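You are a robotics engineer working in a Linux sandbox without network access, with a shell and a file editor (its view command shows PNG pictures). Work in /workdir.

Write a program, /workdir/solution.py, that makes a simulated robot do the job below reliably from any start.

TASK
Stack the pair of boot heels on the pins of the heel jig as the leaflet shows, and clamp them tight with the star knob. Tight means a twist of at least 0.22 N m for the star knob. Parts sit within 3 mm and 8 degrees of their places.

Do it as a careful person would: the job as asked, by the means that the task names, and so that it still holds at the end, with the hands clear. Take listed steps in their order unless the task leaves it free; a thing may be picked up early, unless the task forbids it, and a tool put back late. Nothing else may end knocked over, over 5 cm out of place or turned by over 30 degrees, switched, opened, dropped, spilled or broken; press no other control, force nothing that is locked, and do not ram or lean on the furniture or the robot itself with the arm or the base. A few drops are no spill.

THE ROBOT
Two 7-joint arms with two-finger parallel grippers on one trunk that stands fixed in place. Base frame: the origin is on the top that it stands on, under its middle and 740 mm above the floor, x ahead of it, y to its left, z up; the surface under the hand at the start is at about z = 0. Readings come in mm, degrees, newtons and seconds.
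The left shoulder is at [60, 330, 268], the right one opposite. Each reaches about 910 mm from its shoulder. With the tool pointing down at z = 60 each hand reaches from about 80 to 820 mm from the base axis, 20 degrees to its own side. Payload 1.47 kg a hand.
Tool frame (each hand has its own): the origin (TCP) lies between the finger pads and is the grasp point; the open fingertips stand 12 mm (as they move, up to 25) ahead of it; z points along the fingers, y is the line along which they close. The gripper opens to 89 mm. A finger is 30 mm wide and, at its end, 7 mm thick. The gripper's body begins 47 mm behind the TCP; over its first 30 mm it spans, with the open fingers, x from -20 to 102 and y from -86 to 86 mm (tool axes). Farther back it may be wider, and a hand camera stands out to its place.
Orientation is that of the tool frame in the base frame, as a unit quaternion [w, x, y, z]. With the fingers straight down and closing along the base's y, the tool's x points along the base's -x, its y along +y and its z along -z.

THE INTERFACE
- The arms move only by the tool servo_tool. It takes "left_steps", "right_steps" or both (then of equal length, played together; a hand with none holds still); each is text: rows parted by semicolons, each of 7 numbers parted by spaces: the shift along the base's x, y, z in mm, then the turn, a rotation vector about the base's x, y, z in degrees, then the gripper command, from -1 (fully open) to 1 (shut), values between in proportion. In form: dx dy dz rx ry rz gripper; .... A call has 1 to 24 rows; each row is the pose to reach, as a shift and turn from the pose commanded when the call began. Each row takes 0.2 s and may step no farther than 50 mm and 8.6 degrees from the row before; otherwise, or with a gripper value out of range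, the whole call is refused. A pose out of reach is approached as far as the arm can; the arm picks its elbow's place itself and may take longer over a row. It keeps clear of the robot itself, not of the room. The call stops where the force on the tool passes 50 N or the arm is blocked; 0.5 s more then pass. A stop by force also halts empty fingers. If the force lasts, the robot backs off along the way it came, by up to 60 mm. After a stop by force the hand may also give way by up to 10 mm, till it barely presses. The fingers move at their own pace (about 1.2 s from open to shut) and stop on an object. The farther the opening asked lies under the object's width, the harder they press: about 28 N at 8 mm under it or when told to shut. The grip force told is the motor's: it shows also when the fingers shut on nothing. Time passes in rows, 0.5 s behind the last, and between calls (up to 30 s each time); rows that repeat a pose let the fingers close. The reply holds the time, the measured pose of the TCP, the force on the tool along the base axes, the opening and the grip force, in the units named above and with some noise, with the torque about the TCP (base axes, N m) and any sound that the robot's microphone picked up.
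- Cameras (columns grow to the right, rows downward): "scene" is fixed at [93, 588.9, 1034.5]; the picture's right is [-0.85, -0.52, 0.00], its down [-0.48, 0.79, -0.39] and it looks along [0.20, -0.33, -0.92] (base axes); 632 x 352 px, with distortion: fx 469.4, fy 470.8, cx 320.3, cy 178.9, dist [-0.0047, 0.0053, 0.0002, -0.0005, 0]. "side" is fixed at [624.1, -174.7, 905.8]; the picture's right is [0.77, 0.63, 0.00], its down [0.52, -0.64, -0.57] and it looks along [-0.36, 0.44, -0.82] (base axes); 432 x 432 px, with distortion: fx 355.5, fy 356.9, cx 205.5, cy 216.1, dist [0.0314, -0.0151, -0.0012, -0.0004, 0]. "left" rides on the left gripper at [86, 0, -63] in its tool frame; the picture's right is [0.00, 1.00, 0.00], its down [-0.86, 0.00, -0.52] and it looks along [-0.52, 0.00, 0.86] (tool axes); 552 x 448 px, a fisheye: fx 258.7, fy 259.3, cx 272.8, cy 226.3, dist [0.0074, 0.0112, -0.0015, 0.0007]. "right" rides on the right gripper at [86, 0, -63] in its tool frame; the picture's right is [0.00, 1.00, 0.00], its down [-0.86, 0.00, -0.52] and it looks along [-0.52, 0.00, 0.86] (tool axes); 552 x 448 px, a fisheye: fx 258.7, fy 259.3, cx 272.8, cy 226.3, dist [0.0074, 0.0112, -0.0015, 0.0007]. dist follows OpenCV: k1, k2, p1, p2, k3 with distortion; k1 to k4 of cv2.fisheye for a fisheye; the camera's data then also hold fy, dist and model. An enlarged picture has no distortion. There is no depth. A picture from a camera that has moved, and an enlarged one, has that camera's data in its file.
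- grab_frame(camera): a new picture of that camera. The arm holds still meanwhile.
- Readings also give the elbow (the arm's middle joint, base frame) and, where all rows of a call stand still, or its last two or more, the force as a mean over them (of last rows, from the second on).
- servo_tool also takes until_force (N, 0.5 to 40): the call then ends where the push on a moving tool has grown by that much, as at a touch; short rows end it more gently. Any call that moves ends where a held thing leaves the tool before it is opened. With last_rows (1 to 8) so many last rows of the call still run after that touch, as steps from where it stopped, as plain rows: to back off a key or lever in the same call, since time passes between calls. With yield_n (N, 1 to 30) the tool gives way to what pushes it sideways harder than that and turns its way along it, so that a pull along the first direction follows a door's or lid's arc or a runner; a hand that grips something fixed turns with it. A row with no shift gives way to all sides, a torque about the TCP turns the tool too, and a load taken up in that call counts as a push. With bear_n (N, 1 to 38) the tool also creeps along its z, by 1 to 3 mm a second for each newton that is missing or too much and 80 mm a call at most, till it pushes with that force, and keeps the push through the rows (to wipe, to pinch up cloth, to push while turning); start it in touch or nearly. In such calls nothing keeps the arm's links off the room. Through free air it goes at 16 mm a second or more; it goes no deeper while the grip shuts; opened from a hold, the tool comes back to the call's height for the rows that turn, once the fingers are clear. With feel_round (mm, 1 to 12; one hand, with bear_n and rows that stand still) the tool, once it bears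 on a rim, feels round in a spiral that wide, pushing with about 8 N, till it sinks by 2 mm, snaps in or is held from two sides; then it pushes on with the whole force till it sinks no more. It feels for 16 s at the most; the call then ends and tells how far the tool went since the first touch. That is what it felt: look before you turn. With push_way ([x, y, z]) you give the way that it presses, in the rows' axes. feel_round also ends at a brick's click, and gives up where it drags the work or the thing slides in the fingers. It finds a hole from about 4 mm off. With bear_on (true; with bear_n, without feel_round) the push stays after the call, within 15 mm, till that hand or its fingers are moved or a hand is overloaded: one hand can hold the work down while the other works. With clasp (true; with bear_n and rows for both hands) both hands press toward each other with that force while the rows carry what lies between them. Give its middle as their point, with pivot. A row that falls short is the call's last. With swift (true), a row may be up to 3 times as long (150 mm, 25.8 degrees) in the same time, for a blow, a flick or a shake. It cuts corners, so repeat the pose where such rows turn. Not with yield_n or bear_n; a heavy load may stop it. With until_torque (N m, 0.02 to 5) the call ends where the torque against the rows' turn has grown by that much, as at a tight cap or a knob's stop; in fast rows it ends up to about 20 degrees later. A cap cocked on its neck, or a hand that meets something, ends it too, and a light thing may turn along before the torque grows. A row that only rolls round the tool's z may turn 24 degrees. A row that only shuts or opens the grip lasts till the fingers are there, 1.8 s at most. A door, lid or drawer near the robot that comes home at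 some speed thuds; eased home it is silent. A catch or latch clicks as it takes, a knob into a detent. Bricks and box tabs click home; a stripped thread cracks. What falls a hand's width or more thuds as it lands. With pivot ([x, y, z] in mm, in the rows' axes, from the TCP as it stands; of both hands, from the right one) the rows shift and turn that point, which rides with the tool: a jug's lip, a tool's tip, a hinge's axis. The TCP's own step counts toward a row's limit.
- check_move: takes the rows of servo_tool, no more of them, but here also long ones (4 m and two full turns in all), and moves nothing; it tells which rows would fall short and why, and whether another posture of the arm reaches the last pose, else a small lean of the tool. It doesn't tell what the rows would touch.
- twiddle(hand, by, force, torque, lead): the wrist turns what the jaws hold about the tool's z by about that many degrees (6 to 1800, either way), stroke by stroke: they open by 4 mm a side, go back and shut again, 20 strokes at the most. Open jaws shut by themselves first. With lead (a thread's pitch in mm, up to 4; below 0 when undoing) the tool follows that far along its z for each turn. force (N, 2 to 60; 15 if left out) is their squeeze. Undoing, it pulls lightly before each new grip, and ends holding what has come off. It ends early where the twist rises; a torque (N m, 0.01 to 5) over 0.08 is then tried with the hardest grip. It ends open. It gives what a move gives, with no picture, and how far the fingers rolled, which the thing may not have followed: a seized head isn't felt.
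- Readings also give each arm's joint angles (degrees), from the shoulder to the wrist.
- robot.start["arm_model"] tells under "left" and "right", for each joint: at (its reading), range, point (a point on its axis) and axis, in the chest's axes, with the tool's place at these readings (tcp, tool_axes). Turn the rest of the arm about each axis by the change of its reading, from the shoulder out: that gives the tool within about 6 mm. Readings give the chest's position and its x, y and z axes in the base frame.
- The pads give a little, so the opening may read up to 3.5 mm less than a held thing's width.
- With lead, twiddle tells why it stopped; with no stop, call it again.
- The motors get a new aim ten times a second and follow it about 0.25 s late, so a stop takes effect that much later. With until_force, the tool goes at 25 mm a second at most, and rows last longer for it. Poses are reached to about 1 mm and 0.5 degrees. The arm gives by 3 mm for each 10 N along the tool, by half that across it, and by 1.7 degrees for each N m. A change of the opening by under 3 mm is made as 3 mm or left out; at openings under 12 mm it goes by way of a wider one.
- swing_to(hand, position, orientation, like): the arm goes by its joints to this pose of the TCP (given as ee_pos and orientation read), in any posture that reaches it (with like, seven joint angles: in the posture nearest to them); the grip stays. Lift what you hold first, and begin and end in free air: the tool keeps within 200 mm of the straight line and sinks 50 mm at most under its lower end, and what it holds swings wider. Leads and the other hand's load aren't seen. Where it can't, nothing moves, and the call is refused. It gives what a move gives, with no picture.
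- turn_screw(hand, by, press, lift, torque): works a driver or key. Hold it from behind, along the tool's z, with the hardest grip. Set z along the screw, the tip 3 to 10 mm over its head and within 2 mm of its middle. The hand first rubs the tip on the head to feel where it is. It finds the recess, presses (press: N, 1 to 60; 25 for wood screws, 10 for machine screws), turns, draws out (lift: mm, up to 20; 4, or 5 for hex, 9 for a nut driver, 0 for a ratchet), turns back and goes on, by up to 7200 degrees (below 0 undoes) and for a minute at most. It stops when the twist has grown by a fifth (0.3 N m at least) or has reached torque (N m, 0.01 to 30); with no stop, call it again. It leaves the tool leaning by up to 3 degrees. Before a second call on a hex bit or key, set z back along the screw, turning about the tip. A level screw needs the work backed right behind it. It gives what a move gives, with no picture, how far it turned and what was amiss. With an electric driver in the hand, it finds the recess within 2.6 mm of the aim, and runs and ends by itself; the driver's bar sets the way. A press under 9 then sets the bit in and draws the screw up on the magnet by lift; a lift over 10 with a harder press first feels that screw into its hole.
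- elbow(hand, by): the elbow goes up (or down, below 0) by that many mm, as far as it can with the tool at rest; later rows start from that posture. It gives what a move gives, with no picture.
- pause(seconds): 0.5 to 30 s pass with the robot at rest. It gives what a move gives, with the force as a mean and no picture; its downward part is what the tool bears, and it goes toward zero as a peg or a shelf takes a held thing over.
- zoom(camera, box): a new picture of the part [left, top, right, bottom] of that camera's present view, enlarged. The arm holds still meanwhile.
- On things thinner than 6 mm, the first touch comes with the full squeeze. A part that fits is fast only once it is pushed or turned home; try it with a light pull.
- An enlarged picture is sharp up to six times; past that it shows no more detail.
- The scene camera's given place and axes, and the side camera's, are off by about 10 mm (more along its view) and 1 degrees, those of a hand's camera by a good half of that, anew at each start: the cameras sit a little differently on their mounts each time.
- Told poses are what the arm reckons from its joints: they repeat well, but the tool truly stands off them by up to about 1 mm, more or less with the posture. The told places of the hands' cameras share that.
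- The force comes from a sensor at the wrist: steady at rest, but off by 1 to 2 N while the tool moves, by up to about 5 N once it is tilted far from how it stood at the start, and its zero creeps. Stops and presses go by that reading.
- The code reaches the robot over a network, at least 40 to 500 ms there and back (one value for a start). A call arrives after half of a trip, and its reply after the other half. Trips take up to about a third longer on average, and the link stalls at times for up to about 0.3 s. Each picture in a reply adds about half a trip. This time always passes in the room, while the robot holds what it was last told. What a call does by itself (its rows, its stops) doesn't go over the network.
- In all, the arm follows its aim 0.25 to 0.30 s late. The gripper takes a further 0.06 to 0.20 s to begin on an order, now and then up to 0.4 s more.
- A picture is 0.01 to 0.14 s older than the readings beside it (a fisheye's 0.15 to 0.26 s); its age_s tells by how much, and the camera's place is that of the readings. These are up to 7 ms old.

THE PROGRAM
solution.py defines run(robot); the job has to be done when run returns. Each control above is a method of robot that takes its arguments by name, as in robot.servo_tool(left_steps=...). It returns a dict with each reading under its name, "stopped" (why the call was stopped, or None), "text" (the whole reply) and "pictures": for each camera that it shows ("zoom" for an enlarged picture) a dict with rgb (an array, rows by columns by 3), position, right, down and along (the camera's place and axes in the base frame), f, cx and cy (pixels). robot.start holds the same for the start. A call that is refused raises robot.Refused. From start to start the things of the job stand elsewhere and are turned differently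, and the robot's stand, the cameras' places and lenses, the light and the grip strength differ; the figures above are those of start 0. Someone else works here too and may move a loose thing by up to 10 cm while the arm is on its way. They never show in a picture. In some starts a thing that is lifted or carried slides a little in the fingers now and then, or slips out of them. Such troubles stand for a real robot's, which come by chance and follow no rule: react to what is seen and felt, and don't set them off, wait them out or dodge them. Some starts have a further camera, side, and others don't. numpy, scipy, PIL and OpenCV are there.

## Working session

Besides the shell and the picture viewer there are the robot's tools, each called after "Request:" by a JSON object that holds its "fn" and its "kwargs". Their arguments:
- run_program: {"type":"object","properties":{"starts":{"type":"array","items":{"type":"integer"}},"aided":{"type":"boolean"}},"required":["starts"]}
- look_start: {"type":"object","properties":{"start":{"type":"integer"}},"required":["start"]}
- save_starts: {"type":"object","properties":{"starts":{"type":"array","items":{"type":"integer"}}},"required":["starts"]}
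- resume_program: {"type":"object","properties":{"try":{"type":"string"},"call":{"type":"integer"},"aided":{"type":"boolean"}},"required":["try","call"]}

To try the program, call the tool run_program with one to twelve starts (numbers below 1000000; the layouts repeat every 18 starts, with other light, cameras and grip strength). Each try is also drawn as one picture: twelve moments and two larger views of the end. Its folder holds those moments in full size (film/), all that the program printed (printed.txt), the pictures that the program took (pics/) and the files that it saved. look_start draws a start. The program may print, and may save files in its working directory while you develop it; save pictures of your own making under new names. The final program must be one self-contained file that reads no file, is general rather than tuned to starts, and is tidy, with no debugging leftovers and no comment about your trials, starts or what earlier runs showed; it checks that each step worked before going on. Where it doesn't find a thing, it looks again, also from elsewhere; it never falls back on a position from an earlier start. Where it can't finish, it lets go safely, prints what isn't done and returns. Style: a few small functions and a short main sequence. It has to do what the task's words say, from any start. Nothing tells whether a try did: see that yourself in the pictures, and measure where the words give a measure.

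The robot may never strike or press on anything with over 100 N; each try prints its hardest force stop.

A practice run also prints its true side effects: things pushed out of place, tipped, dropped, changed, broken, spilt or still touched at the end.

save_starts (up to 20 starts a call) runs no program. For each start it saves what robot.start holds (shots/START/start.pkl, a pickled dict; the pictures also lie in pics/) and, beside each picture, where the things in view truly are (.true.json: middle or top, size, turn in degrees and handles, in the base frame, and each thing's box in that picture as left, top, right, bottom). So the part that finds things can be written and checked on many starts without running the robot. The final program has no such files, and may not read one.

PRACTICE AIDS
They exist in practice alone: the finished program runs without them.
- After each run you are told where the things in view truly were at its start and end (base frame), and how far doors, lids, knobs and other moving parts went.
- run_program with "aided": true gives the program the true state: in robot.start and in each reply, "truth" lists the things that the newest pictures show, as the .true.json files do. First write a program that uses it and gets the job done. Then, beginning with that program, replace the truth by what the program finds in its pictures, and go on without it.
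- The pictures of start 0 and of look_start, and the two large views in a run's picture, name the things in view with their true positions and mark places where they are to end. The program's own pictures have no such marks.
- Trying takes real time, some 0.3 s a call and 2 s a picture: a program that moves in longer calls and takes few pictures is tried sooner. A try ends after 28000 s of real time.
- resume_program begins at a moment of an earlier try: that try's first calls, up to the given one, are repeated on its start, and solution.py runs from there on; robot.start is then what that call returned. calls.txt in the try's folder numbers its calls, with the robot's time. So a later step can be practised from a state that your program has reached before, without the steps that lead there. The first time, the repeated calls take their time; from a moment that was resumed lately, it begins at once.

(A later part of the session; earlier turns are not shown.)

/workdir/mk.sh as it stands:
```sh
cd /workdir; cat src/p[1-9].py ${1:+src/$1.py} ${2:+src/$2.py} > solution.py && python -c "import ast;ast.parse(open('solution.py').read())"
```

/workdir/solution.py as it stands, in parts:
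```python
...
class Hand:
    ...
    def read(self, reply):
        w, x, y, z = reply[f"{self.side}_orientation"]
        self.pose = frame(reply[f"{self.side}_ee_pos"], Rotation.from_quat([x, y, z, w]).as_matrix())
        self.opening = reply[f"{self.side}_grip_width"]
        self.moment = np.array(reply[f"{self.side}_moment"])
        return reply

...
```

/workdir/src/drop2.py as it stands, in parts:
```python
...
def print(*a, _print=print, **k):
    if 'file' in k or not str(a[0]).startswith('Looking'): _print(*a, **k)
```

View /workdir/v/m.png

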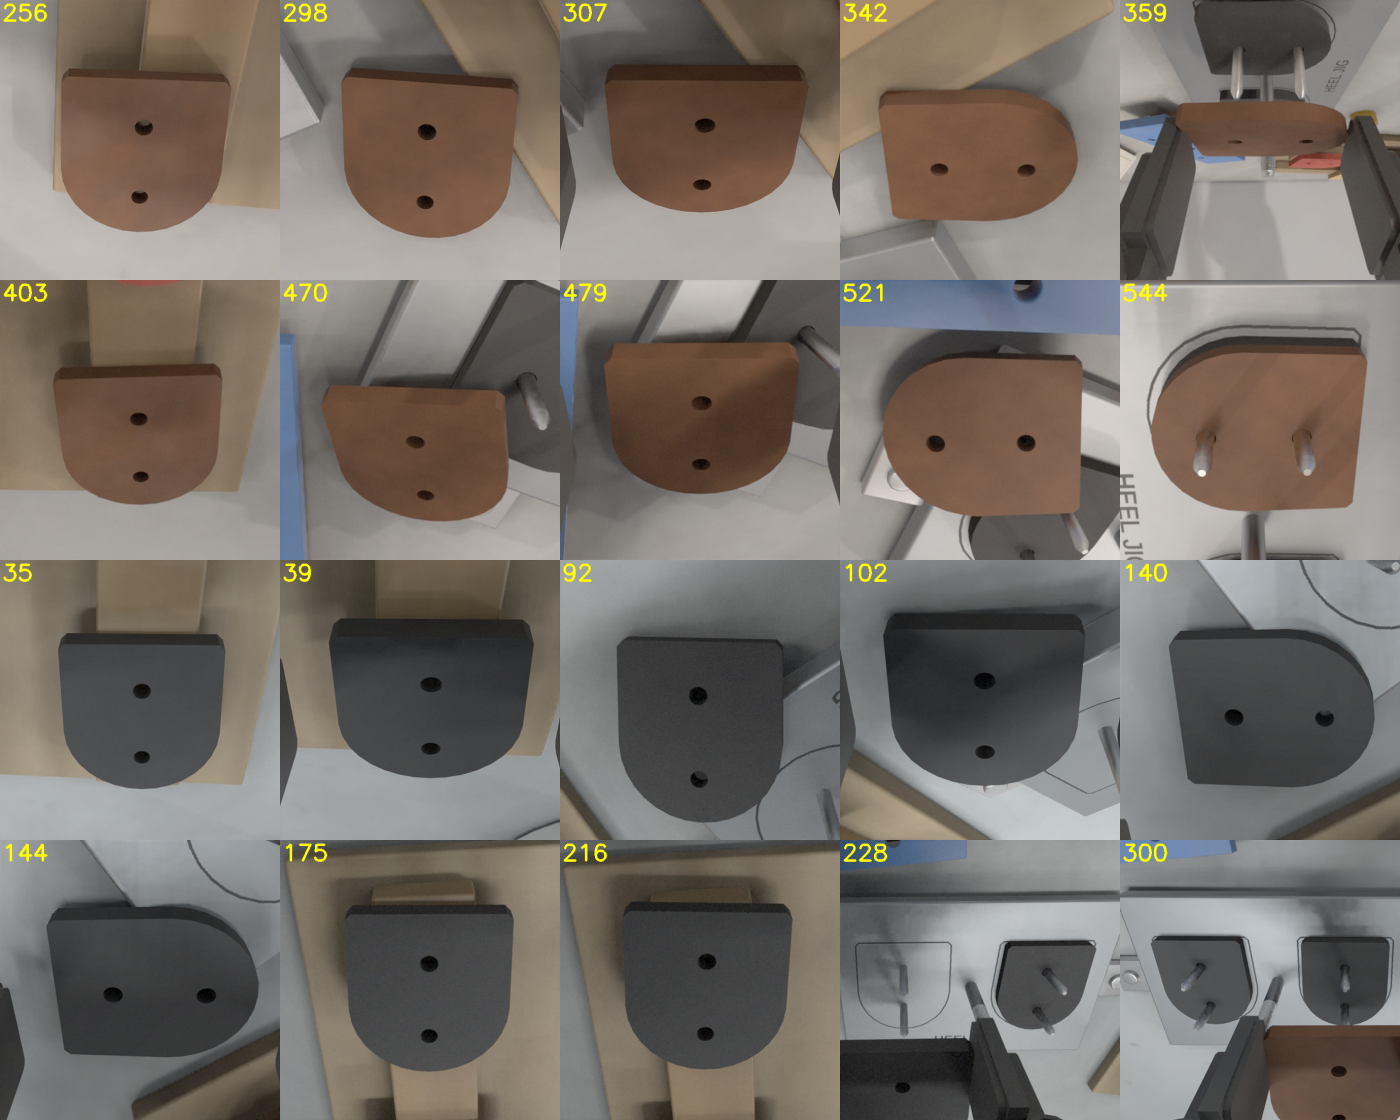

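```bash
cd /workdir && sh mk.sh && wc -l solution.py && awk 'length>120' solution.py | head && python -c "import ast;ast.parse(open('solution.py').read());print('ok')" && grep -n -i -E "open\(|debug|dbg|truth|imwrite|resume|trial|start [0-9]" solution.py; cp solution.py final_v44.py; cat solution.py | sed -n 1,400p
```

```text
1068 solution.py
ok
"""Stack two boot heels on the heel jig and clamp them with the star knob.

Lengths are in mm, angles in degrees. A pose is a 4 x 4 matrix in the base frame.
A part's own frame lies in the middle of its underside.
"""
from collections import namedtuple
from contextlib import suppress
from dataclasses import dataclass
from itertools import combinations, product

import cv2
import numpy as np
from scipy import fft
from scipy.ndimage import gaussian_filter1d, maximum_filter
from scipy.optimize import least_squares
from scipy.spatial.transform import Rotation


class Trouble(Exception):
    """A step went wrong."""


class Missing(Trouble):
    """A thing shows nowhere, so that trying again is of no use."""


# ---------------------------------------------------------------- poses

def turn(rotation_vector):
    return Rotation.from_rotvec(rotation_vector, degrees=True).as_matrix()


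def turn_between(a, b):
    """The rotation vector, in base axes, that takes pose a's axes to pose b's."""
    return Rotation.from_matrix(b[:3, :3] @ a[:3, :3].T).as_rotvec(degrees=True)


def frame(position, axes):
    pose = np.eye(4)
    pose[:3, :3], pose[:3, 3] = axes, position
    return pose


def at(x=0.0, y=0.0, z=0.0, yaw=0.0, pitch=0.0):
    return frame([x, y, z], turn([0, 0, yaw]) @ turn([0, pitch, 0]))


def pointing_down(x, y, z, heading, tilt=0.0):
    """A pose of the tool. The hand's camera stands out towards the heading, and a tilt leans it that way."""
    return at(x, y, z, heading, tilt) @ np.diag([1.0, -1, -1, 1])


def nudged(pose, step):
    """The pose after a shift and a turn (six numbers) along its own axes."""
    return pose @ frame(step[:3], turn(step[3:6]))


def at_height(pose, z):
    return at(z=z - pose[2, 3]) @ pose


def levelled(pose, z):
    return at(pose[0, 3], pose[1, 3], z, yaw_of(pose))


def carry(pose, points):
    return np.asarray(points, float) @ pose[:3, :3].T + pose[:3, 3]


def yaw_of(pose):
    return np.degrees(np.arctan2(pose[1, 0], pose[0, 0]))


def lean_of(pose):
    return np.degrees(np.arccos(min(1.0, abs(pose[2, 2]))))


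def has_fallen(pose):
    return pose[2, 2] < 0.75


def apart(a, b):
    """The level distance between two poses."""
    return np.linalg.norm(a[:2, 3] - b[:2, 3])


def wrap(angle, period=360.0):
    return (angle + period / 2) % period - period / 2


# ---------------------------------------------------------------- shapes

def contour(corners, spacing=1.5):
    """Evenly spaced points round a polygon, with their outward normals (rows: x, y, nx, ny)."""
    corners = np.vstack([corners, corners[:1]])
    sides = np.diff(corners, axis=0)
    lengths = np.linalg.norm(sides, axis=1)
    run = np.r_[0, np.cumsum(lengths)]
    along = np.arange(spacing / 2, run[-1], spacing)
    k = np.searchsorted(run, along) - 1
    way = sides[k] / lengths[k, None]
    return np.c_[corners[k] + way * (along - run[k])[:, None], way[:, 1], -way[:, 0]]


def arc(x, y, radius, start=0, end=357, count=120):
    angle = np.radians(np.linspace(start, end, count))
    return np.c_[x + radius * np.cos(angle), y + radius * np.sin(angle)]


def heel_rim(half):
    """A heel's outline: round at the back, its straight breast towards +x."""
    breast = [[29, 1 - half], [31, 3 - half], [31, half - 3], [29, half - 1]]
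    return contour(np.vstack([arc(-3, 0, half, 90, 270), breast]))


def bores(*circles):
    return np.vstack([np.zeros((0, 4))] + [contour(arc(*c), 1.0) for c in circles])


Grip = namedtuple("Grip", "width x heading", defaults=(0, 0))    # x: where along the part the fingers take it


@dataclass(frozen=True, eq=False)
class Part:
    name: str
    rim: np.ndarray       # the outline of its top face
    holes: np.ndarray
    height: float
    wall: float           # how far its side reaches down from the top face
    rest: float           # the height of its underside where it is laid out
    symmetry: float       # it looks the same after this turn
    colour: tuple         # ranges of log(red / green), log(green / blue) and log(light) against the table
    grips: tuple = ()     # the first is the usual one; the others serve where it has no room
    grip_z: float = 0.0   # how far down the fingers reach
    give: float = 0.0     # the share of its width by which a grip may narrow it
    grain: float = 2.0    # how finely the table is searched for it


def lift(name, half, height, colour, give=0.0):
    """A layer of the heel. It is taken close to its breast, where the fingers pass the jig's stud."""
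    return Part(name, heel_rim(half), bores((-14, 0, 2.9), (14, 0, 2.9)), height, height, 21, 360, colour,
                (Grip(2 * half - 1, 22.5), Grip(half + 33, 14 - half / 2, 90)), grip_z=-4, give=give)


ANY, GREY = (-9, 9), (-0.13, 0.13)
DARK = (GREY, GREY, (-9, -0.55))
LIFTS = (lift("rubber top piece", 26.5, 7, DARK, give=0.05),
         lift("dark leather lift", 27.0, 6, ((0.26, 0.6), (0.05, 0.5), (-9, -0.1))),
         lift("pale leather lift", 27.5, 6, ((0.06, 0.26), (0.18, 0.55), (-0.6, 9))),
         lift("fibre seat lift", 28.0, 6, ((0.6, 1.6), (-0.1, 0.5), ANY)))
PLATE = Part("press plate", contour(np.array([[78, -26], [78, 26], [-78, 26], [-78, -26]]), 2.5),
             bores((0, 0, 4.8), *[(x, y, 3.6) for x in (-43, 43) for y in (-14, 14)]),
             8, 8, 14, 180, ((-1, -0.12), (-1, -0.12), ANY), tuple(Grip(52, x) for x in (0, -60, 60)), grip_z=-6)
SPACER = Part("brass spacer", contour(arc(0, 0, 12), 1.0), bores((0, 0, 4.5)),
              10, 10, 0, 30, ((-0.1, 0.45), (0.2, 2), ANY), (Grip(24),), grip_z=1)
KNOB = Part("star knob", contour(arc(0, 0, 20.3 + 2.7 * np.cos(np.radians(np.arange(120) * 18))), 1.0),
            bores(), 27, 12.7, 0, 60, (GREY, GREY, ANY), (Grip(40.5),), grip_z=7)
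HUB = Part("star knob's hub", contour(arc(0, 0, 10), 1.0), bores((0, 0, 4)), 14.3, 14.3, 0, 30, KNOB.colour)

Fall = namedtuple("Fall", "look leans")    # a fallen part's rough look from any side, and the leans at which it rests
FALLS = {KNOB: Fall(Part("dark lump", contour(arc(0, 0, 19)), bores(), 15, 0, 0, 15, DARK, grain=4), (54, 90, 180)),
         SPACER: Fall(Part("brass lump", contour(arc(0, 0, 10)), bores(), 12, 0, 0, 15, SPACER.colour), (90,))}

HEEL_Y = {"right": -43.0, "left": 43.0}
JIG_TOP, PIN_TOP, SPACER_TOP, STUD_TOP = 12.0, 43.0, 55.0, 67.5
LEAD_IN, PITCH = 6.0, 1.25    # the knob slips this far onto the stud before its thread begins
TIGHT = 0.42                  # N m: the twist aimed at; well over the 0.22 asked for, as its reading is noisy
PRINT = Part("printed heel outline", heel_rim(29.45), bores(), 0, 0, JIG_TOP, 360, (GREY, GREY, ANY))
JIG = Part("heel jig", np.vstack([PRINT.rim + [0, y, 0, 0] for y in HEEL_Y.values()]), bores(),
           0, 0, JIG_TOP, 360, (GREY, GREY, (-0.6, 9)))


# ---------------------------------------------------------------- seeing

Sighting = namedtuple("Sighting", "score pose view")


def best_first(sightings):
    return sorted(sightings, key=lambda sighting: -sighting.score)


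class View:
    """A picture and the camera that took it. mount corrects the camera's told place."""

    def __init__(self, picture, mount=np.zeros(6), tool=None, opening=None):
        self.lens, self.mount, self.tool, self.opening = picture, mount, tool, opening
        self.told = frame(picture["position"], np.c_[picture["right"], picture["down"], picture["along"]])
        self.image = np.log(picture["rgb"].astype(np.float32) + 6)

    @property
    def eye(self):
        return nudged(self.told, self.mount)[:3, 3]

    def pixels(self, points, mount=None):
        camera, lens = nudged(self.told, self.mount if mount is None else mount), self.lens
        local = (points - camera[:3, 3]) @ camera[:3, :3]
        ray = local[..., :2] / np.maximum(local[..., 2:], 1e-3)
        r = np.linalg.norm(ray, axis=-1, keepdims=True) + 1e-9
        if lens.get("model") == "fisheye":
            angle = np.arctan(r)
            ray = ray * angle * np.polyval([*lens["dist"][::-1], 1], angle ** 2) / r
        elif "dist" in lens:
            ray = ray * np.polyval([*lens["dist"][1::-1], 1], np.minimum(r, 1.2) ** 2)
        return ray * [lens["f"], lens.get("fy", lens["f"])] + [lens["cx"] - 0.5, lens["cy"] - 0.5]

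    def shows(self, points):
        """Which points lie in the picture and clear of the fingers."""
        pixel = self.pixels(points)
        inside = ((pixel > 3) & (pixel < np.array(self.image.shape[1::-1]) - 4)).all(-1)
        if self.lens.get("model") == "fisheye":
            inside &= np.linalg.norm(pixel - [self.lens["cx"], self.lens["cy"]], axis=-1) < 1.05 * self.lens["f"]
        if self.tool is not None:
            covered = np.zeros(self.image.shape[:2], np.uint8)
            for box in finger_boxes(self.opening, margin=1.0):
                corners = self.pixels(carry(self.tool, box)).clip(-9999, 9999)
                cv2.fillConvexPoly(covered, cv2.convexHull(corners.round().astype(np.int32)), 1)
            inside &= sample(covered, pixel) == 0
        return inside


def fingertip(opening):
    """How far the fingertips stand ahead of the TCP; they swing on links."""
    return np.sqrt(54 ** 2 - (opening / 2 - 9.5) ** 2) - 28.8


def finger_boxes(opening, margin):
    """The corners of each finger's pad and knuckle in the tool frame."""
    tip, face = fingertip(opening), opening / 2
    spans = [((face - margin, face + 9 + margin), (tip - 45, tip + margin)),
             ((face + 3, face + 15 + margin), (tip - 45, tip - 7)),
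             ((face - 3, face + 45), (tip - 75, tip - 40))]
    return [[[x, sign * y, z] for x in (-15 - margin, 15 + margin) for y in ys for z in zs]
            for sign in (-1, 1) for ys, zs in spans]


def sample(image, pixels):
    grid = pixels.reshape(-1, pixels.shape[-2], 2).astype(np.float32)
    values = cv2.remap(image, grid, None, cv2.INTER_LINEAR, borderMode=cv2.BORDER_REPLICATE)
    return values.reshape(pixels.shape[:-1] + image.shape[2:])


def edge_field(image, blur):
    """The edges' directions as doubled angles, of length near one where an edge is clear."""
    smooth = cv2.GaussianBlur(image, (0, 0), 0.8)
    gx, gy = (cv2.Sobel(smooth, cv2.CV_32F, *order, scale=1 / 8) for order in ((1, 0), (0, 1)))
    field = np.dstack([(gx * gx - gy * gy).mean(2), (2 * gx * gy).mean(2), (gx * gx + gy * gy).mean(2)])
    field = field[..., :2] / (field[..., 2:] + 0.025 ** 2)
    return cv2.GaussianBlur(field, (0, 0), blur)


def doubled(normals):
    x, y = normals[..., 0], normals[..., 1]
    return np.stack([x * x - y * y, 2 * x * y], -1)


def colour_of(logs):
    return np.concatenate([-np.diff(logs, axis=-1), logs.mean(-1, keepdims=True)], -1)


def table_colour(view):
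    """The commonest colour among the picture's lighter pixels."""
    colours = colour_of(view.image[::4, ::4].reshape(-1, 3))
    colours = colours[colours[:, 2] > np.percentile(colours[:, 2], 35)]
    grey = np.median(colours, 0)
    for width in (0.12, 0.08, 0.05):
        grey = np.median(colours[np.linalg.norm(colours[:, :2] - grey[:2], axis=1) < width], 0)
    return grey


def ring(part, pose, margin, z):
    """Points that run round the part, at a margin outside its rim and at height z on it."""
    return carry(pose, np.c_[part.rim[:, :2] + margin * part.rim[:, 2:], np.full(len(part.rim), z)])


def stands_out(view, part, pose):
    """Whether the part's top differs from what lies round it, as the inside of a printed outline does not."""
    inside, outside = (sample(view.image, view.pixels(ring(part, pose, side, part.height))) for side in (-2.5, 2.5))
    return np.percentile(np.linalg.norm(inside - outside, axis=1), 35) > 0.2


def has_colour(view, part, pose, grey):
    """Whether most of the part's top face has its colour."""
    inside = np.hstack([ring(part, pose, margin, part.height) for margin in (-3, -5.5)]).reshape(-1, 3)
    colours = colour_of(sample(view.image, view.pixels(inside)))
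    sectors = np.array([np.median(sector, 0) for sector in np.array_split(colours - grey, 6)])
    low, high = np.array(part.colour).T
    return ((low < sectors) & (sectors < high)).all(1).sum() >= 4


def spot(view, part, area):
    """Where the part's shape and colour show, lying flat in area (x0, y0, x1, y1)."""
    z, cell = part.rest, part.grain
    xs, ys = np.arange(area[0], area[2], cell), np.arange(area[1], area[3], cell)
    ground = np.dstack([*np.meshgrid(xs, ys), np.full((len(ys), len(xs)), z + part.height)])
    field = edge_field(sample(view.image, view.pixels(ground)), 0.7) * view.shows(ground)[..., None]
    radius = np.linalg.norm(part.rim[:, :2], axis=1).max() / cell
    size = [fft.next_fast_len(n + int(radius) + 2) for n in field.shape[:2]]
    spectrum = fft.fft2((field @ [1, 1j]).astype(np.complex64), size)
    yaws, scores = np.arange(0, part.symmetry, min(15, 90 / radius)), []
    edges = np.vstack([part.rim, part.holes, part.holes]) if part is SPACER else part.rim
    for yaw in yaws:
        axes = turn([0, 0, yaw])[:2, :2]
        cells = (edges[:, :2] @ axes.T / cell).round().astype(int)
        kernel = np.zeros(size, np.complex64)
        np.add.at(kernel, (cells[:, 1], cells[:, 0]), doubled(edges[:, 2:] @ axes.T) @ [1, 1j] / len(cells))
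        scores.append(fft.ifft2(spectrum * fft.fft2(kernel).conj()).real[:len(ys), :len(xs)].copy())
    best, which, grey = np.max(scores, 0), np.argmax(scores, 0), table_colour(view)
    peaks = np.argwhere((best == maximum_filter(best, int(min(radius, 30 / cell)))) & (best > 0.35))
    found = [Sighting(best[r, c], at(xs[c], ys[r], z, yaws[which[r, c]]), view) for r, c in peaks]
    return best_first(s for s in found if has_colour(view, part, s.pose, grey))


def visible_edges(view, pieces, pose):
    """Points and directions, in the pose's frame, along the edges of pieces (part, offset) that show."""
    points, ways, printed = [], [], []
    for part, offset in pieces:
        eye = carry(np.linalg.inv(pose @ offset), view.eye)
        near, far = sorted((part.height, part.height - part.wall), key=lambda z: abs(eye[2] - z))
        facing = ((eye[:2] - part.rim[:, :2]) * part.rim[:, 2:]).sum(1) * part.wall > 1.5 * abs(eye[2] - near)
        for curve, z in ((part.rim, near), (part.holes, near), (part.rim[facing], far)):
            points.append(carry(offset, np.c_[curve[:, :2], np.full(len(curve), z)]))
            ways.append(np.c_[-curve[:, 3], curve[:, 2], np.zeros(len(curve))] @ offset[:3, :3].T)
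            printed += [part.wall == 0] * len(curve)
    points, ways = np.vstack(points), np.vstack(ways)
    keep = view.shows(carry(pose, points))
    if keep.sum() < 20:
        raise Trouble(f"the {pieces[0][0].name} is out of view")
    return points[keep], ways[keep], np.array(printed)[keep]


def project_edges(view, pose, points, ways):
    """The edge points' pixels, their normals in the picture, and the pixels to a millimetre."""
    pixel = view.pixels(carry(pose, points))
    way = view.pixels(carry(pose, points + 0.1 * ways)) - pixel
    normal = way[:, ::-1] * [1, -1] / (np.linalg.norm(way, axis=1, keepdims=True) + 1e-9)
    return pixel, normal, 10 * np.percentile(np.linalg.norm(way, axis=1), 80)


def match_edges(view, pieces, pose, reach):
    """For each edge point, the pixel of the clearest edge (or printed line) within reach of it."""
    points, ways, printed = visible_edges(view, pieces, pose)
    pixel, normal, scale = project_edges(view, pose, points, ways)
    span = reach * scale + 1
    steps = np.arange(-span - 5, span + 5, 0.5)
    across = pixel[:, None] + steps[:, None] * normal[:, None]
    along = (normal[:, ::-1] * [1, -1])[:, None]
    profile = np.mean([sample(view.image, across + k * along) for k in (-2, -1, 0, 1, 2)], 0)
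    width = max(1.6, 0.6 * scale)
    strength = np.where(printed[:, None], gaussian_filter1d(profile.mean(2), width, order=2) * width,
                        np.linalg.norm(gaussian_filter1d(profile, 2.4, axis=1, order=1), axis=2))
    peak = np.where(abs(steps) <= span, strength * np.exp(-0.5 * (steps / span) ** 2), -1).argmax(1)
    before, top, after = (strength[np.arange(len(peak)), peak + k] for k in (-1, 0, 1))
    offset = steps[peak] + 0.25 * (after - before) / np.maximum(2 * top - before - after, 1e-6)
    clear = (top >= before) & (top >= after) & (top > 0.004)
    return points, pixel + (offset * clear)[:, None] * normal, normal * (clear / scale)[:, None]


def misfit(view, pose, match, mount=None):
    points, pixel, normal = match
    return ((view.pixels(carry(pose, points), mount) - pixel) * normal).sum(1)


def fit(view, pieces, pose, doubt):
    """Draw the pieces onto the picture's edges; the score is the share of the edges that were met.

    doubt: how far each of the pose's six numbers may be off, then by what share length and width may."""
    def posed(step):
        return nudged(pose, step * doubt) @ np.diag([*(1 + step * doubt)[6:], 1, 1])

    step, doubt = np.zeros(8), np.r_[doubt, 0, 0][:8]
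    for reach in (2.5, 1.5, 1.0, 0.6):
        match = match_edges(view, pieces, posed(step), reach)
        step = least_squares(lambda s: np.r_[misfit(view, posed(s), match), 0.15 * s], step,
                             loss=robust(len(match[0]), reach / 4), max_nfev=12).x
    match = match_edges(view, pieces, posed(step), 1.5)
    met = (abs(misfit(view, posed(step), match)) < 0.4) & match[2].any(1)
    eye = carry(np.linalg.inv(posed(step)), view.eye) - [0, 0, pieces[0][0].height]
    edge_on = abs(eye[2]) < 0.2 * np.linalg.norm(eye)    # any straight line would suit such a pose
    return Sighting(0.0 if edge_on else met.mean(), nudged(pose, step * doubt), view)


def grid(x, y, z, z_step=6.0):
    """Shifts of up to x, y and z either way."""
    spans = (np.arange(-(far // step), far // step + 1) * step for far, step in ((x, 1.5), (y, 1.5), (z, z_step)))
    return np.reshape(np.meshgrid(*spans), (3, -1)).T


def locate(view, pieces, poses, shifts, doubt):
    """Try each of the poses with each of the shifts, and fit the pieces at the few that suit the edges best."""
    shrink = min(1.0, 1.5 / project_edges(view, poses[0], *visible_edges(view, pieces, poses[0])[:2])[2])
    field = edge_field(cv2.resize(view.image, None, fx=shrink, fy=shrink, interpolation=cv2.INTER_AREA), 1.0)
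    ranked = []
    for pose in poses:
        points, ways, _ = (column[::2] for column in visible_edges(view, pieces, pose))
        normals = doubled(project_edges(view, pose, points, ways)[1])
        pixels = view.pixels(carry(pose, points) + shifts[:, None])
        scores = (sample(field, (pixels + 0.5) * shrink - 0.5) * normals).mean((1, 2))
        ranked.append(Sighting(scores.max(), at(*shifts[scores.argmax()]) @ pose, view))
    return best_first(fit(view, pieces, s.pose, doubt) for s in best_first(ranked)[:2 + len(poses) // 20])[0]
```

```bash
cd /workdir && sed -n 400,760p solution.py
```

```text
def robust(count, width):
    """A loss that forgives outliers among the first count residuals and is square for the rest."""
    def loss(z):
        soft = np.where(np.arange(len(z)) < count, 1 / width ** 2, 1e-9)
        u = 1 + z * soft
        return np.array([np.log1p(z * soft) / soft, 1 / u, -soft / u ** 2])
    return loss


def alone(part):
    return [(part, np.eye(4))]


# ---------------------------------------------------------------- moving

FULL_OPENING = 88.9
CRUISE = 118.0    # the TCP's height on the way: what it holds then clears the stud
WRIST, CAMERA = [0, 0, -247], [[108, -25, -64], [108, 25, -64]]    # in the tool's frame; the camera's outer corners


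def gap(a, b):
    """How far two poses of the tool differ; a degree counts as 2 mm."""
    return max(np.linalg.norm(a[:3, 3] - b[:3, 3]), 2 * np.linalg.norm(turn_between(a, b)))


class Hand:
    """An arm with its gripper and its camera."""

    def __init__(self, robot, side):
        self.robot, self.side = robot, side
        self.shoulder = np.add(robot.start["arm_model"][side]["point"][0], robot.start["chest position"])
        self.mount = np.zeros(6)    # the camera's error, found by calibrate
        self.jig = None             # the jig's pose as this arm reckons it
        self.fence = np.inf         # beyond this x stands the leaflet: there the hand only goes to and fro
        self.grip = -1.0
        self.source = None          # the tool's pose where it took what it holds
        self.read(robot.start)
        self.first_view = View(robot.start["pictures"][side], self.mount, self.pose, self.opening)

    def read(self, reply):
        w, x, y, z = reply[f"{self.side}_orientation"]
        self.pose = frame(reply[f"{self.side}_ee_pos"], Rotation.from_quat([x, y, z, w]).as_matrix())
        self.opening = reply[f"{self.side}_grip_width"]
        self.moment = np.array(reply[f"{self.side}_moment"])
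        return reply

    def look(self, points=None):
        """The camera's whole picture, or an enlarged one round the points."""
        if points is None:
            picture = self.robot.grab_frame(camera=self.side)["pictures"][self.side]
        else:
            self.read(self.robot.pause(seconds=0.5))
            pixels = self.first_view.pixels(carry(self.first_view.tool @ np.linalg.inv(self.pose), points))
            size = np.array(self.first_view.image.shape[1::-1])
            half = np.clip(np.ptp(pixels, axis=0).max() / 2, 46, size.min() / 2 - 1)
            middle = np.clip((pixels.min(0) + pixels.max(0)) / 2, half, size - half)
            box = [int(v) for v in (*(middle - half), *(middle + half))]
            picture = self.robot.zoom(camera=self.side, box=box)["pictures"]["zoom"]
        return View(picture, self.mount, self.pose, self.opening)

    def bearing(self, pose):
        x, y = pose[:2, 3] - self.shoulder[:2]
        return np.degrees(np.arctan2(y, x))

    def radius(self, pose):
        return np.linalg.norm(pose[:2, 3] - self.shoulder[:2])

    def roll(self, pose):
        """How far the wrist's last joint stands from the middle of its range at this pose."""
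        return wrap(yaw_of(pose) - self.bearing(pose))

    def kept_within(self, pose, nearest, farthest=np.inf):
        radius = self.radius(pose)
        return at(*(pose[:2, 3] - self.shoulder[:2]) * (np.clip(radius, nearest, farthest) / radius - 1)) @ pose

    def reaches(self, pose):
        """Whether the arm, neither folded up nor stretched, takes this pose."""
        line = carry(pose, WRIST) - self.shoulder
        along = line @ pose[:3, 2]
        return 150 < np.hypot(along, np.sqrt(line @ line - along ** 2) - 76) < 630 and abs(self.roll(pose)) < 160

    def route(self, start, goal, step=40.0):
        """Poses on the straight way, but round the shoulder, and turning the way that the wrist can."""
        spin = self.roll(goal) - self.roll(start) + self.bearing(goal) - self.bearing(start)
        lean, shift = turn_between(at(yaw=spin) @ start, goal), goal[:3, 3] - start[:3, 3]
        count = int(max(np.linalg.norm(shift) / step, (abs(spin) + np.linalg.norm(lean)) / 7.5)) + 1
        nearest = min(230, self.radius(start), self.radius(goal))
        return [self.kept_within(frame(start[:3, 3] + t * shift, turn(t * lean) @ turn([0, 0, t * spin])
                                       @ start[:3, :3]), nearest) for t in np.arange(1, count + 1) / count]

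    def rows(self, poses):
        steps = [(*(pose[:3, 3] - self.pose[:3, 3]), *turn_between(self.pose, pose), self.grip) for pose in poses]
        return {f"{self.side}_steps": ";".join(" ".join(f"{v:.3f}" for v in step) for step in steps)}

    def play(self, poses, **options):
        """Go through the poses; tells why the arm stopped, if it did."""
        return self.read(self.robot.servo_tool(**self.rows(poses), **options))["stopped"]

    def go(self, goal, within=2.0):
        """Move through free air."""
        for _ in range(4):
            if gap(self.pose, goal) < within:
                return
            poses = self.route(self.pose, goal, step=32)[:22]
            stopped = self.play(poses + poses[-1:])
            if stopped:
                raise Trouble(f"the {self.side} arm stopped: {stopped}")
        if gap(self.pose, goal) > 12:
            raise Trouble(f"the {self.side} arm fell short")

    def feel(self, goal, force):
        """Move slowly till the goal or a touch; tells how much of the way is left."""
        self.play(self.route(self.pose, goal, step=4)[:24], until_force=force)
        return np.linalg.norm(self.pose[:3, 3] - goal[:3, 3])

    def set_opening(self, opening):
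        self.grip = float(np.clip(1 - 2 * opening / FULL_OPENING, -1, 1))
        self.play([self.pose] * 2)

    def waypoints(self, goal):
        """Up, back behind the fence, across, and forward to above the goal."""
        up, over = (at_height(pose, max(pose[2, 3], CRUISE)) for pose in (self.pose, goal))
        return [up, *(at(x=min(0, self.fence - pose[0, 3])) @ pose for pose in (up, over)), over]

    def swing(self, goal, posture):
        """Go by the joints to near this posture; straight moves let the elbow drift out to the walls."""
        x, y, z, w = Rotation.from_matrix(goal[:3, :3]).as_quat().tolist()
        with suppress(self.robot.Refused):
            reply = self.robot.swing_to(hand=self.side, position=goal[:3, 3].tolist(), orientation=[w, x, y, z],
                                        like=[float(angle) for angle in posture])
            if self.read(reply)["stopped"]:
                raise Trouble(f"the {self.side} arm stopped: {reply['stopped']}")

    def travel(self, goal, posture=None):
        """Go to above the goal; in straight lines if the hand holds something."""
        up, back, across, over = self.waypoints(goal)
        self.go(up)
        self.go(back)
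        if self.grip < 1 and gap(self.pose, across) > 30:
            mirror = 1 if self.side == "right" else -1
            elbow_up = [mirror * self.bearing(across) - 12, 0, 12, 130, 0, 60, -mirror * self.roll(across)]
            self.swing(across, posture or elbow_up)
        self.go(across)
        self.go(over)

    def can_get_to(self, goal):
        stops = [self.pose, *self.waypoints(goal), goal]
        poses = [pose for a, b in zip(stops, stops[1:]) if gap(a, b) > 2 for pose in self.route(a, b)[::-4][::-1]]
        return "short" not in self.robot.check_move(**self.rows(poses[-24:] or [goal]))["text"]

    def view_from(self, pose, points=None):
        """Take a picture between the wide open fingers, from as near to the pose as the arm gets with ease."""
        self.travel(self.kept_within(pose, 250, 76 + np.sqrt(610 ** 2 - (pose[2, 3] - 21) ** 2)))
        if self.grip > -1:
            self.set_opening(FULL_OPENING)
        return self.look(points)

    def park(self):
        """Get out of the other arm's way, with the elbow turned in."""
        self.travel(pointing_down(self.shoulder[0] + 300, self.shoulder[1], 520, 0), [-30, -24, 18, 88, 8, 112, 18])


# ---------------------------------------------------------------- finding things

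SURVEY = {"right": ((-100, -90), (-330, -90), (-330, 90), (-100, 90), (130, 90), (250, 90, -25), (160, -60)),
          "left": ((330, 90), (400, 10), (330, -50))}    # the hand's y, heading and any tilt for each picture
BENCH_LEFT = 360.0    # so far to the left of the jig the hand keeps clear of the wall


class Bench:
    """The hands, and what is known of the work."""

    def __init__(self, robot):
        self.hands = [Hand(robot, "right"), Hand(robot, "left")]
        self.at_work = self.hands[1]
        self.views = {}     # each hand's survey, while it is up to date
        self.surveys = 0
        self.jig = None
        self.placed = []    # (part, its pose in the jig's frame)
        self.homes = {}     # where each kind of part was first taken from
        self.rejected = []  # for the part in hand: where it seemed to lie but did not,
        self.failed = []    # the tool's poses at which it could not be taken,
        self.mishaps = []   # and those at which something went wrong

    def uppermost(self):
        """What shows on the jig: the plate, or else each heel's top layer or printed outline."""
        tops = {}
        for part, seat in [(PRINT, at(0, y, JIG_TOP)) for y in HEEL_Y.values()] + self.placed:
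            if part is PLATE:
                return [(part, seat)]
            tops[round(seat[1, 3])] = (part, seat)
        return list(tops.values())


def take(bench, hand):
    """Make this hand the one at work."""
    if hand is not bench.at_work:
        bench.at_work.park()
        bench.at_work = hand
    if hand.jig is None and bench.jig is not None:
        calibrate(hand, bench.uppermost(), bench.jig)


def survey(bench):
    """Take pictures over the table: with the right hand, then with the left, then anew from other places."""
    if len(bench.views) == 2:
        bench.views.clear()
    hand = bench.hands[len(bench.views)]
    bench.surveys += hand.side == "right"
    x = (380, 330, 280)[bench.surveys % 3]
    poses = [pointing_down(x, y, 290, *turns) for y, *turns in SURVEY[hand.side]
             if hand.side == "right" or y < bench.jig[1, 3] + BENCH_LEFT]
    if poses:
        take(bench, hand)
    bench.views[hand.side] = [hand.view_from(pose) for pose in poses]


def sightings(views, part):
    return best_first(s for view in views
                      for s in spot(view, part, (-40, view.eye[1] - 400, 680, view.eye[1] + 400))[:6])


def crossing(a, b, part):
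    """The part's pose where the lines of sight of two sightings cross, and by how much they miss."""
    eyes = np.array([a.view.eye, b.view.eye])
    rays = np.array([carry(s.pose, [0, 0, part.height]) for s in (a, b)]) - eyes
    ends = eyes + rays * np.linalg.lstsq(np.c_[rays[0], -rays[1]], eyes[1] - eyes[0], rcond=None)[0][:, None]
    x, y, z = ends.mean(0)
    return at(x, y, z - part.height, yaw_of(a.pose)), np.linalg.norm(ends[0] - ends[1])


def candidates(views, part):
    """The places at which two views agree that the part lies, the surest first."""
    agreed = []
    for a, b in combinations(sightings(views, part), 2):
        if (apart(a.pose, b.pose) < 50 and np.linalg.norm(a.view.eye - b.view.eye) > 70
                and abs(wrap(yaw_of(a.pose) - yaw_of(b.pose), part.symmetry)) < 16):
            pose, miss = crossing(a, b, part)
            if miss < 6 and -14 < pose[2, 3] < 48:
                laid_out = -13 < pose[2, 3] - part.rest < 9
                agreed.append(Sighting((a.score + b.score) / 2 + 0.15 * laid_out, a.pose if laid_out else pose, a.view))
    agreed = best_first(agreed)
    return [s for k, s in enumerate(agreed) if all(apart(s.pose, t.pose) > 20 for t in agreed[:k])]


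def extent(pieces, pose, margin):
    """Points round the pieces, to frame a picture."""
    return np.vstack([ring(part, pose @ offset, margin, z) for part, offset in pieces for z in (0, part.height)])


def reconcile(matches, jig):
    """The camera's error and the jig's pose that best suit all the matches (view, its matched edges)."""
    def misfits(v):
        edges = [misfit(view, jig @ at(v[6], v[7], yaw=v[8]), match, v[:6]) for view, match in matches]
        return np.concatenate([*edges, v[:6] * [0.05, 0.05, 0.05, 0.4, 0.4, 0.4]])

    found = least_squares(misfits, np.zeros(9)).x
    found = least_squares(misfits, found, loss=robust(sum(len(match[0]) for _, match in matches), 0.15))
    if np.median(abs(found.fun)) > 0.3:
        raise Trouble("the views of the heel jig do not agree")
    return found.x[:6], jig @ at(*found.x[6:8], yaw=found.x[8])


def calibrate(hand, pieces, jig):
    """Find the camera's error and the jig's pose together, from views of the jig all round."""
    hand.mount[:] = 0
    matches, unclear = [], 0
    for x, y, z, heading in ((0, 0, 280, 0), (0, -30, 150, 80), (0, 55, 125, 0), (0, -55, 125, 0), (0, 30, 150, -60)):
        view = hand.view_from(jig @ pointing_down(x, y, z, heading), extent(pieces, jig, 25))
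        seen = locate(view, pieces, [jig @ at(yaw=yaw) for yaw in (0, -3, 3)], grid(24, 24, 8, 8), (5, 5, 5, 1, 1, 2))
        if seen.score > 0.5:
            matches.append((view, match_edges(view, pieces, seen.pose, 0.6)))
            hand.mount[:], jig = reconcile(matches, jig)
        elif unclear or len(matches) < 2:
            raise Trouble("the heel jig does not show clearly")
        else:
            unclear += 1
    hand.jig = jig


def find_jig(bench):
    hand = bench.hands[0]
    for _ in range(3):
        bench.views.clear()
        with suppress(Trouble):
            survey(bench)
        for sighting in sightings(bench.views.get("right", []), JIG)[:3]:
            with suppress(Trouble):
                calibrate(hand, bench.uppermost(), levelled(sighting.pose, 0))
                bench.jig = hand.jig
                for each in bench.hands:
                    each.fence = bench.jig[0, 3] + 100
                return
    raise Missing("the heel jig was not found")


def fallen_poses(bench, part, place):
    """Sightings of the part on its side or its back at this place, from close views on four sides."""
    hand = bench.hands[int(bench.hands[0].radius(place) > 560)]
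    take(bench, hand)
    x, y = np.minimum(place[:2, 3], bench.jig[:2, 3] + [140, BENCH_LEFT - 100])
    views, found = [], []
    for roll in (-150, -90, 90, 150):
        viewpoint = at(x, y, yaw=hand.bearing(place) + roll) @ pointing_down(30, 0, 130, 0, 15)
        with suppress(Trouble):
            views.append(hand.view_from(viewpoint, extent(alone(KNOB), place, 14)))
    for view, lean in product(views, FALLS[part].leans):
        pieces = alone(part) + alone(HUB) * (part is KNOB and lean >= 90)
        poses = [place @ at(z=13, yaw=way, pitch=lean) @ at(z=-0.55 * part.height, yaw=30) for way in range(0, 360, 12)]
        with suppress(Trouble):
            found.append(locate(view, pieces, poses, grid(15, 15, 12), (4, 4, 4, 6, 6, 6)))
    return best_first(s for s in found if s.score > 0.65 and has_fallen(s.pose))


def lumps(bench, part, views):
    """Places at or near a mishap where the part may have landed otherwise than flat."""
    if part not in FALLS or not bench.mishaps:
        return []
    near = [s.pose for s in candidates(views, FALLS[part].look) if any(apart(s.pose, m) < 200 for m in bench.mishaps)]
    return near[:3] + [at(*bench.mishaps[-1][:2, 3])]


def find(bench, part, seat):
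    """The part's likeliest place. A heel's layers come from the board on that heel's side."""
    taken = [bench.jig @ pose for other, pose in bench.placed if other is part]
    for attempt in range(7):
        if attempt or not bench.views:
            survey(bench)
        views, sure = sum(bench.views.values(), []), attempt < 2
        for seen in candidates(views, part):
            own_side = (seen.pose[1, 3] - bench.jig[1, 3]) * seat[1, 3] >= 0 or seen.pose[2, 3] != part.rest
            if (seen.score > (0.72 if sure else 0.5) and (own_side or not sure)
                    and all(apart(seen.pose, pose) > 15 for pose in taken + bench.rejected)):
                return seen
        for place in lumps(bench, part, views):
            for seen in fallen_poses(bench, part, place):
                return seen
    raise Missing(f"the {part.name} was not found")


def examine(hand, part, pose, reach):
    """The part's exact pose from an enlarged picture, if it lies within reach of this one, flat or tipped."""
    view, shifts = hand.look(extent(alone(part), pose, reach + 4)), grid(reach, reach, reach)
    seen = locate(view, alone(part), [pose @ at(yaw=yaw) for yaw in (0, -4, 4)], shifts, (3, 3, 4, 3, 3, 3))
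    if seen.score < 0.8:
        poses = [levelled(pose, pose[2, 3]) @ at(yaw=way, pitch=lean) @ at(yaw=yaw - way)
                 for lean in (7, 15, 23, 31) for way in range(0, 360, 30) for yaw in (-7, 0, 7)]
        tipped = locate(view, alone(part), poses, shifts, (4, 4, 5, 6, 6, 6))
        tipped = fit(view, alone(part), tipped.pose, (4, 4, 5, 6, 6, 6))
        seen = tipped if tipped.score > max(seen.score + 0.1, 0.65) else seen
    if seen.score < 0.62:
        raise Trouble(f"the {part.name} is not where it was seen")
    return seen.pose if lean_of(seen.pose) > 4 else levelled(seen.pose, seen.pose[2, 3])


# ---------------------------------------------------------------- choosing a grip

Plan = namedtuple("Plan", "cost hand width hold seat")    # hold: the tool's pose in the part's frame
```

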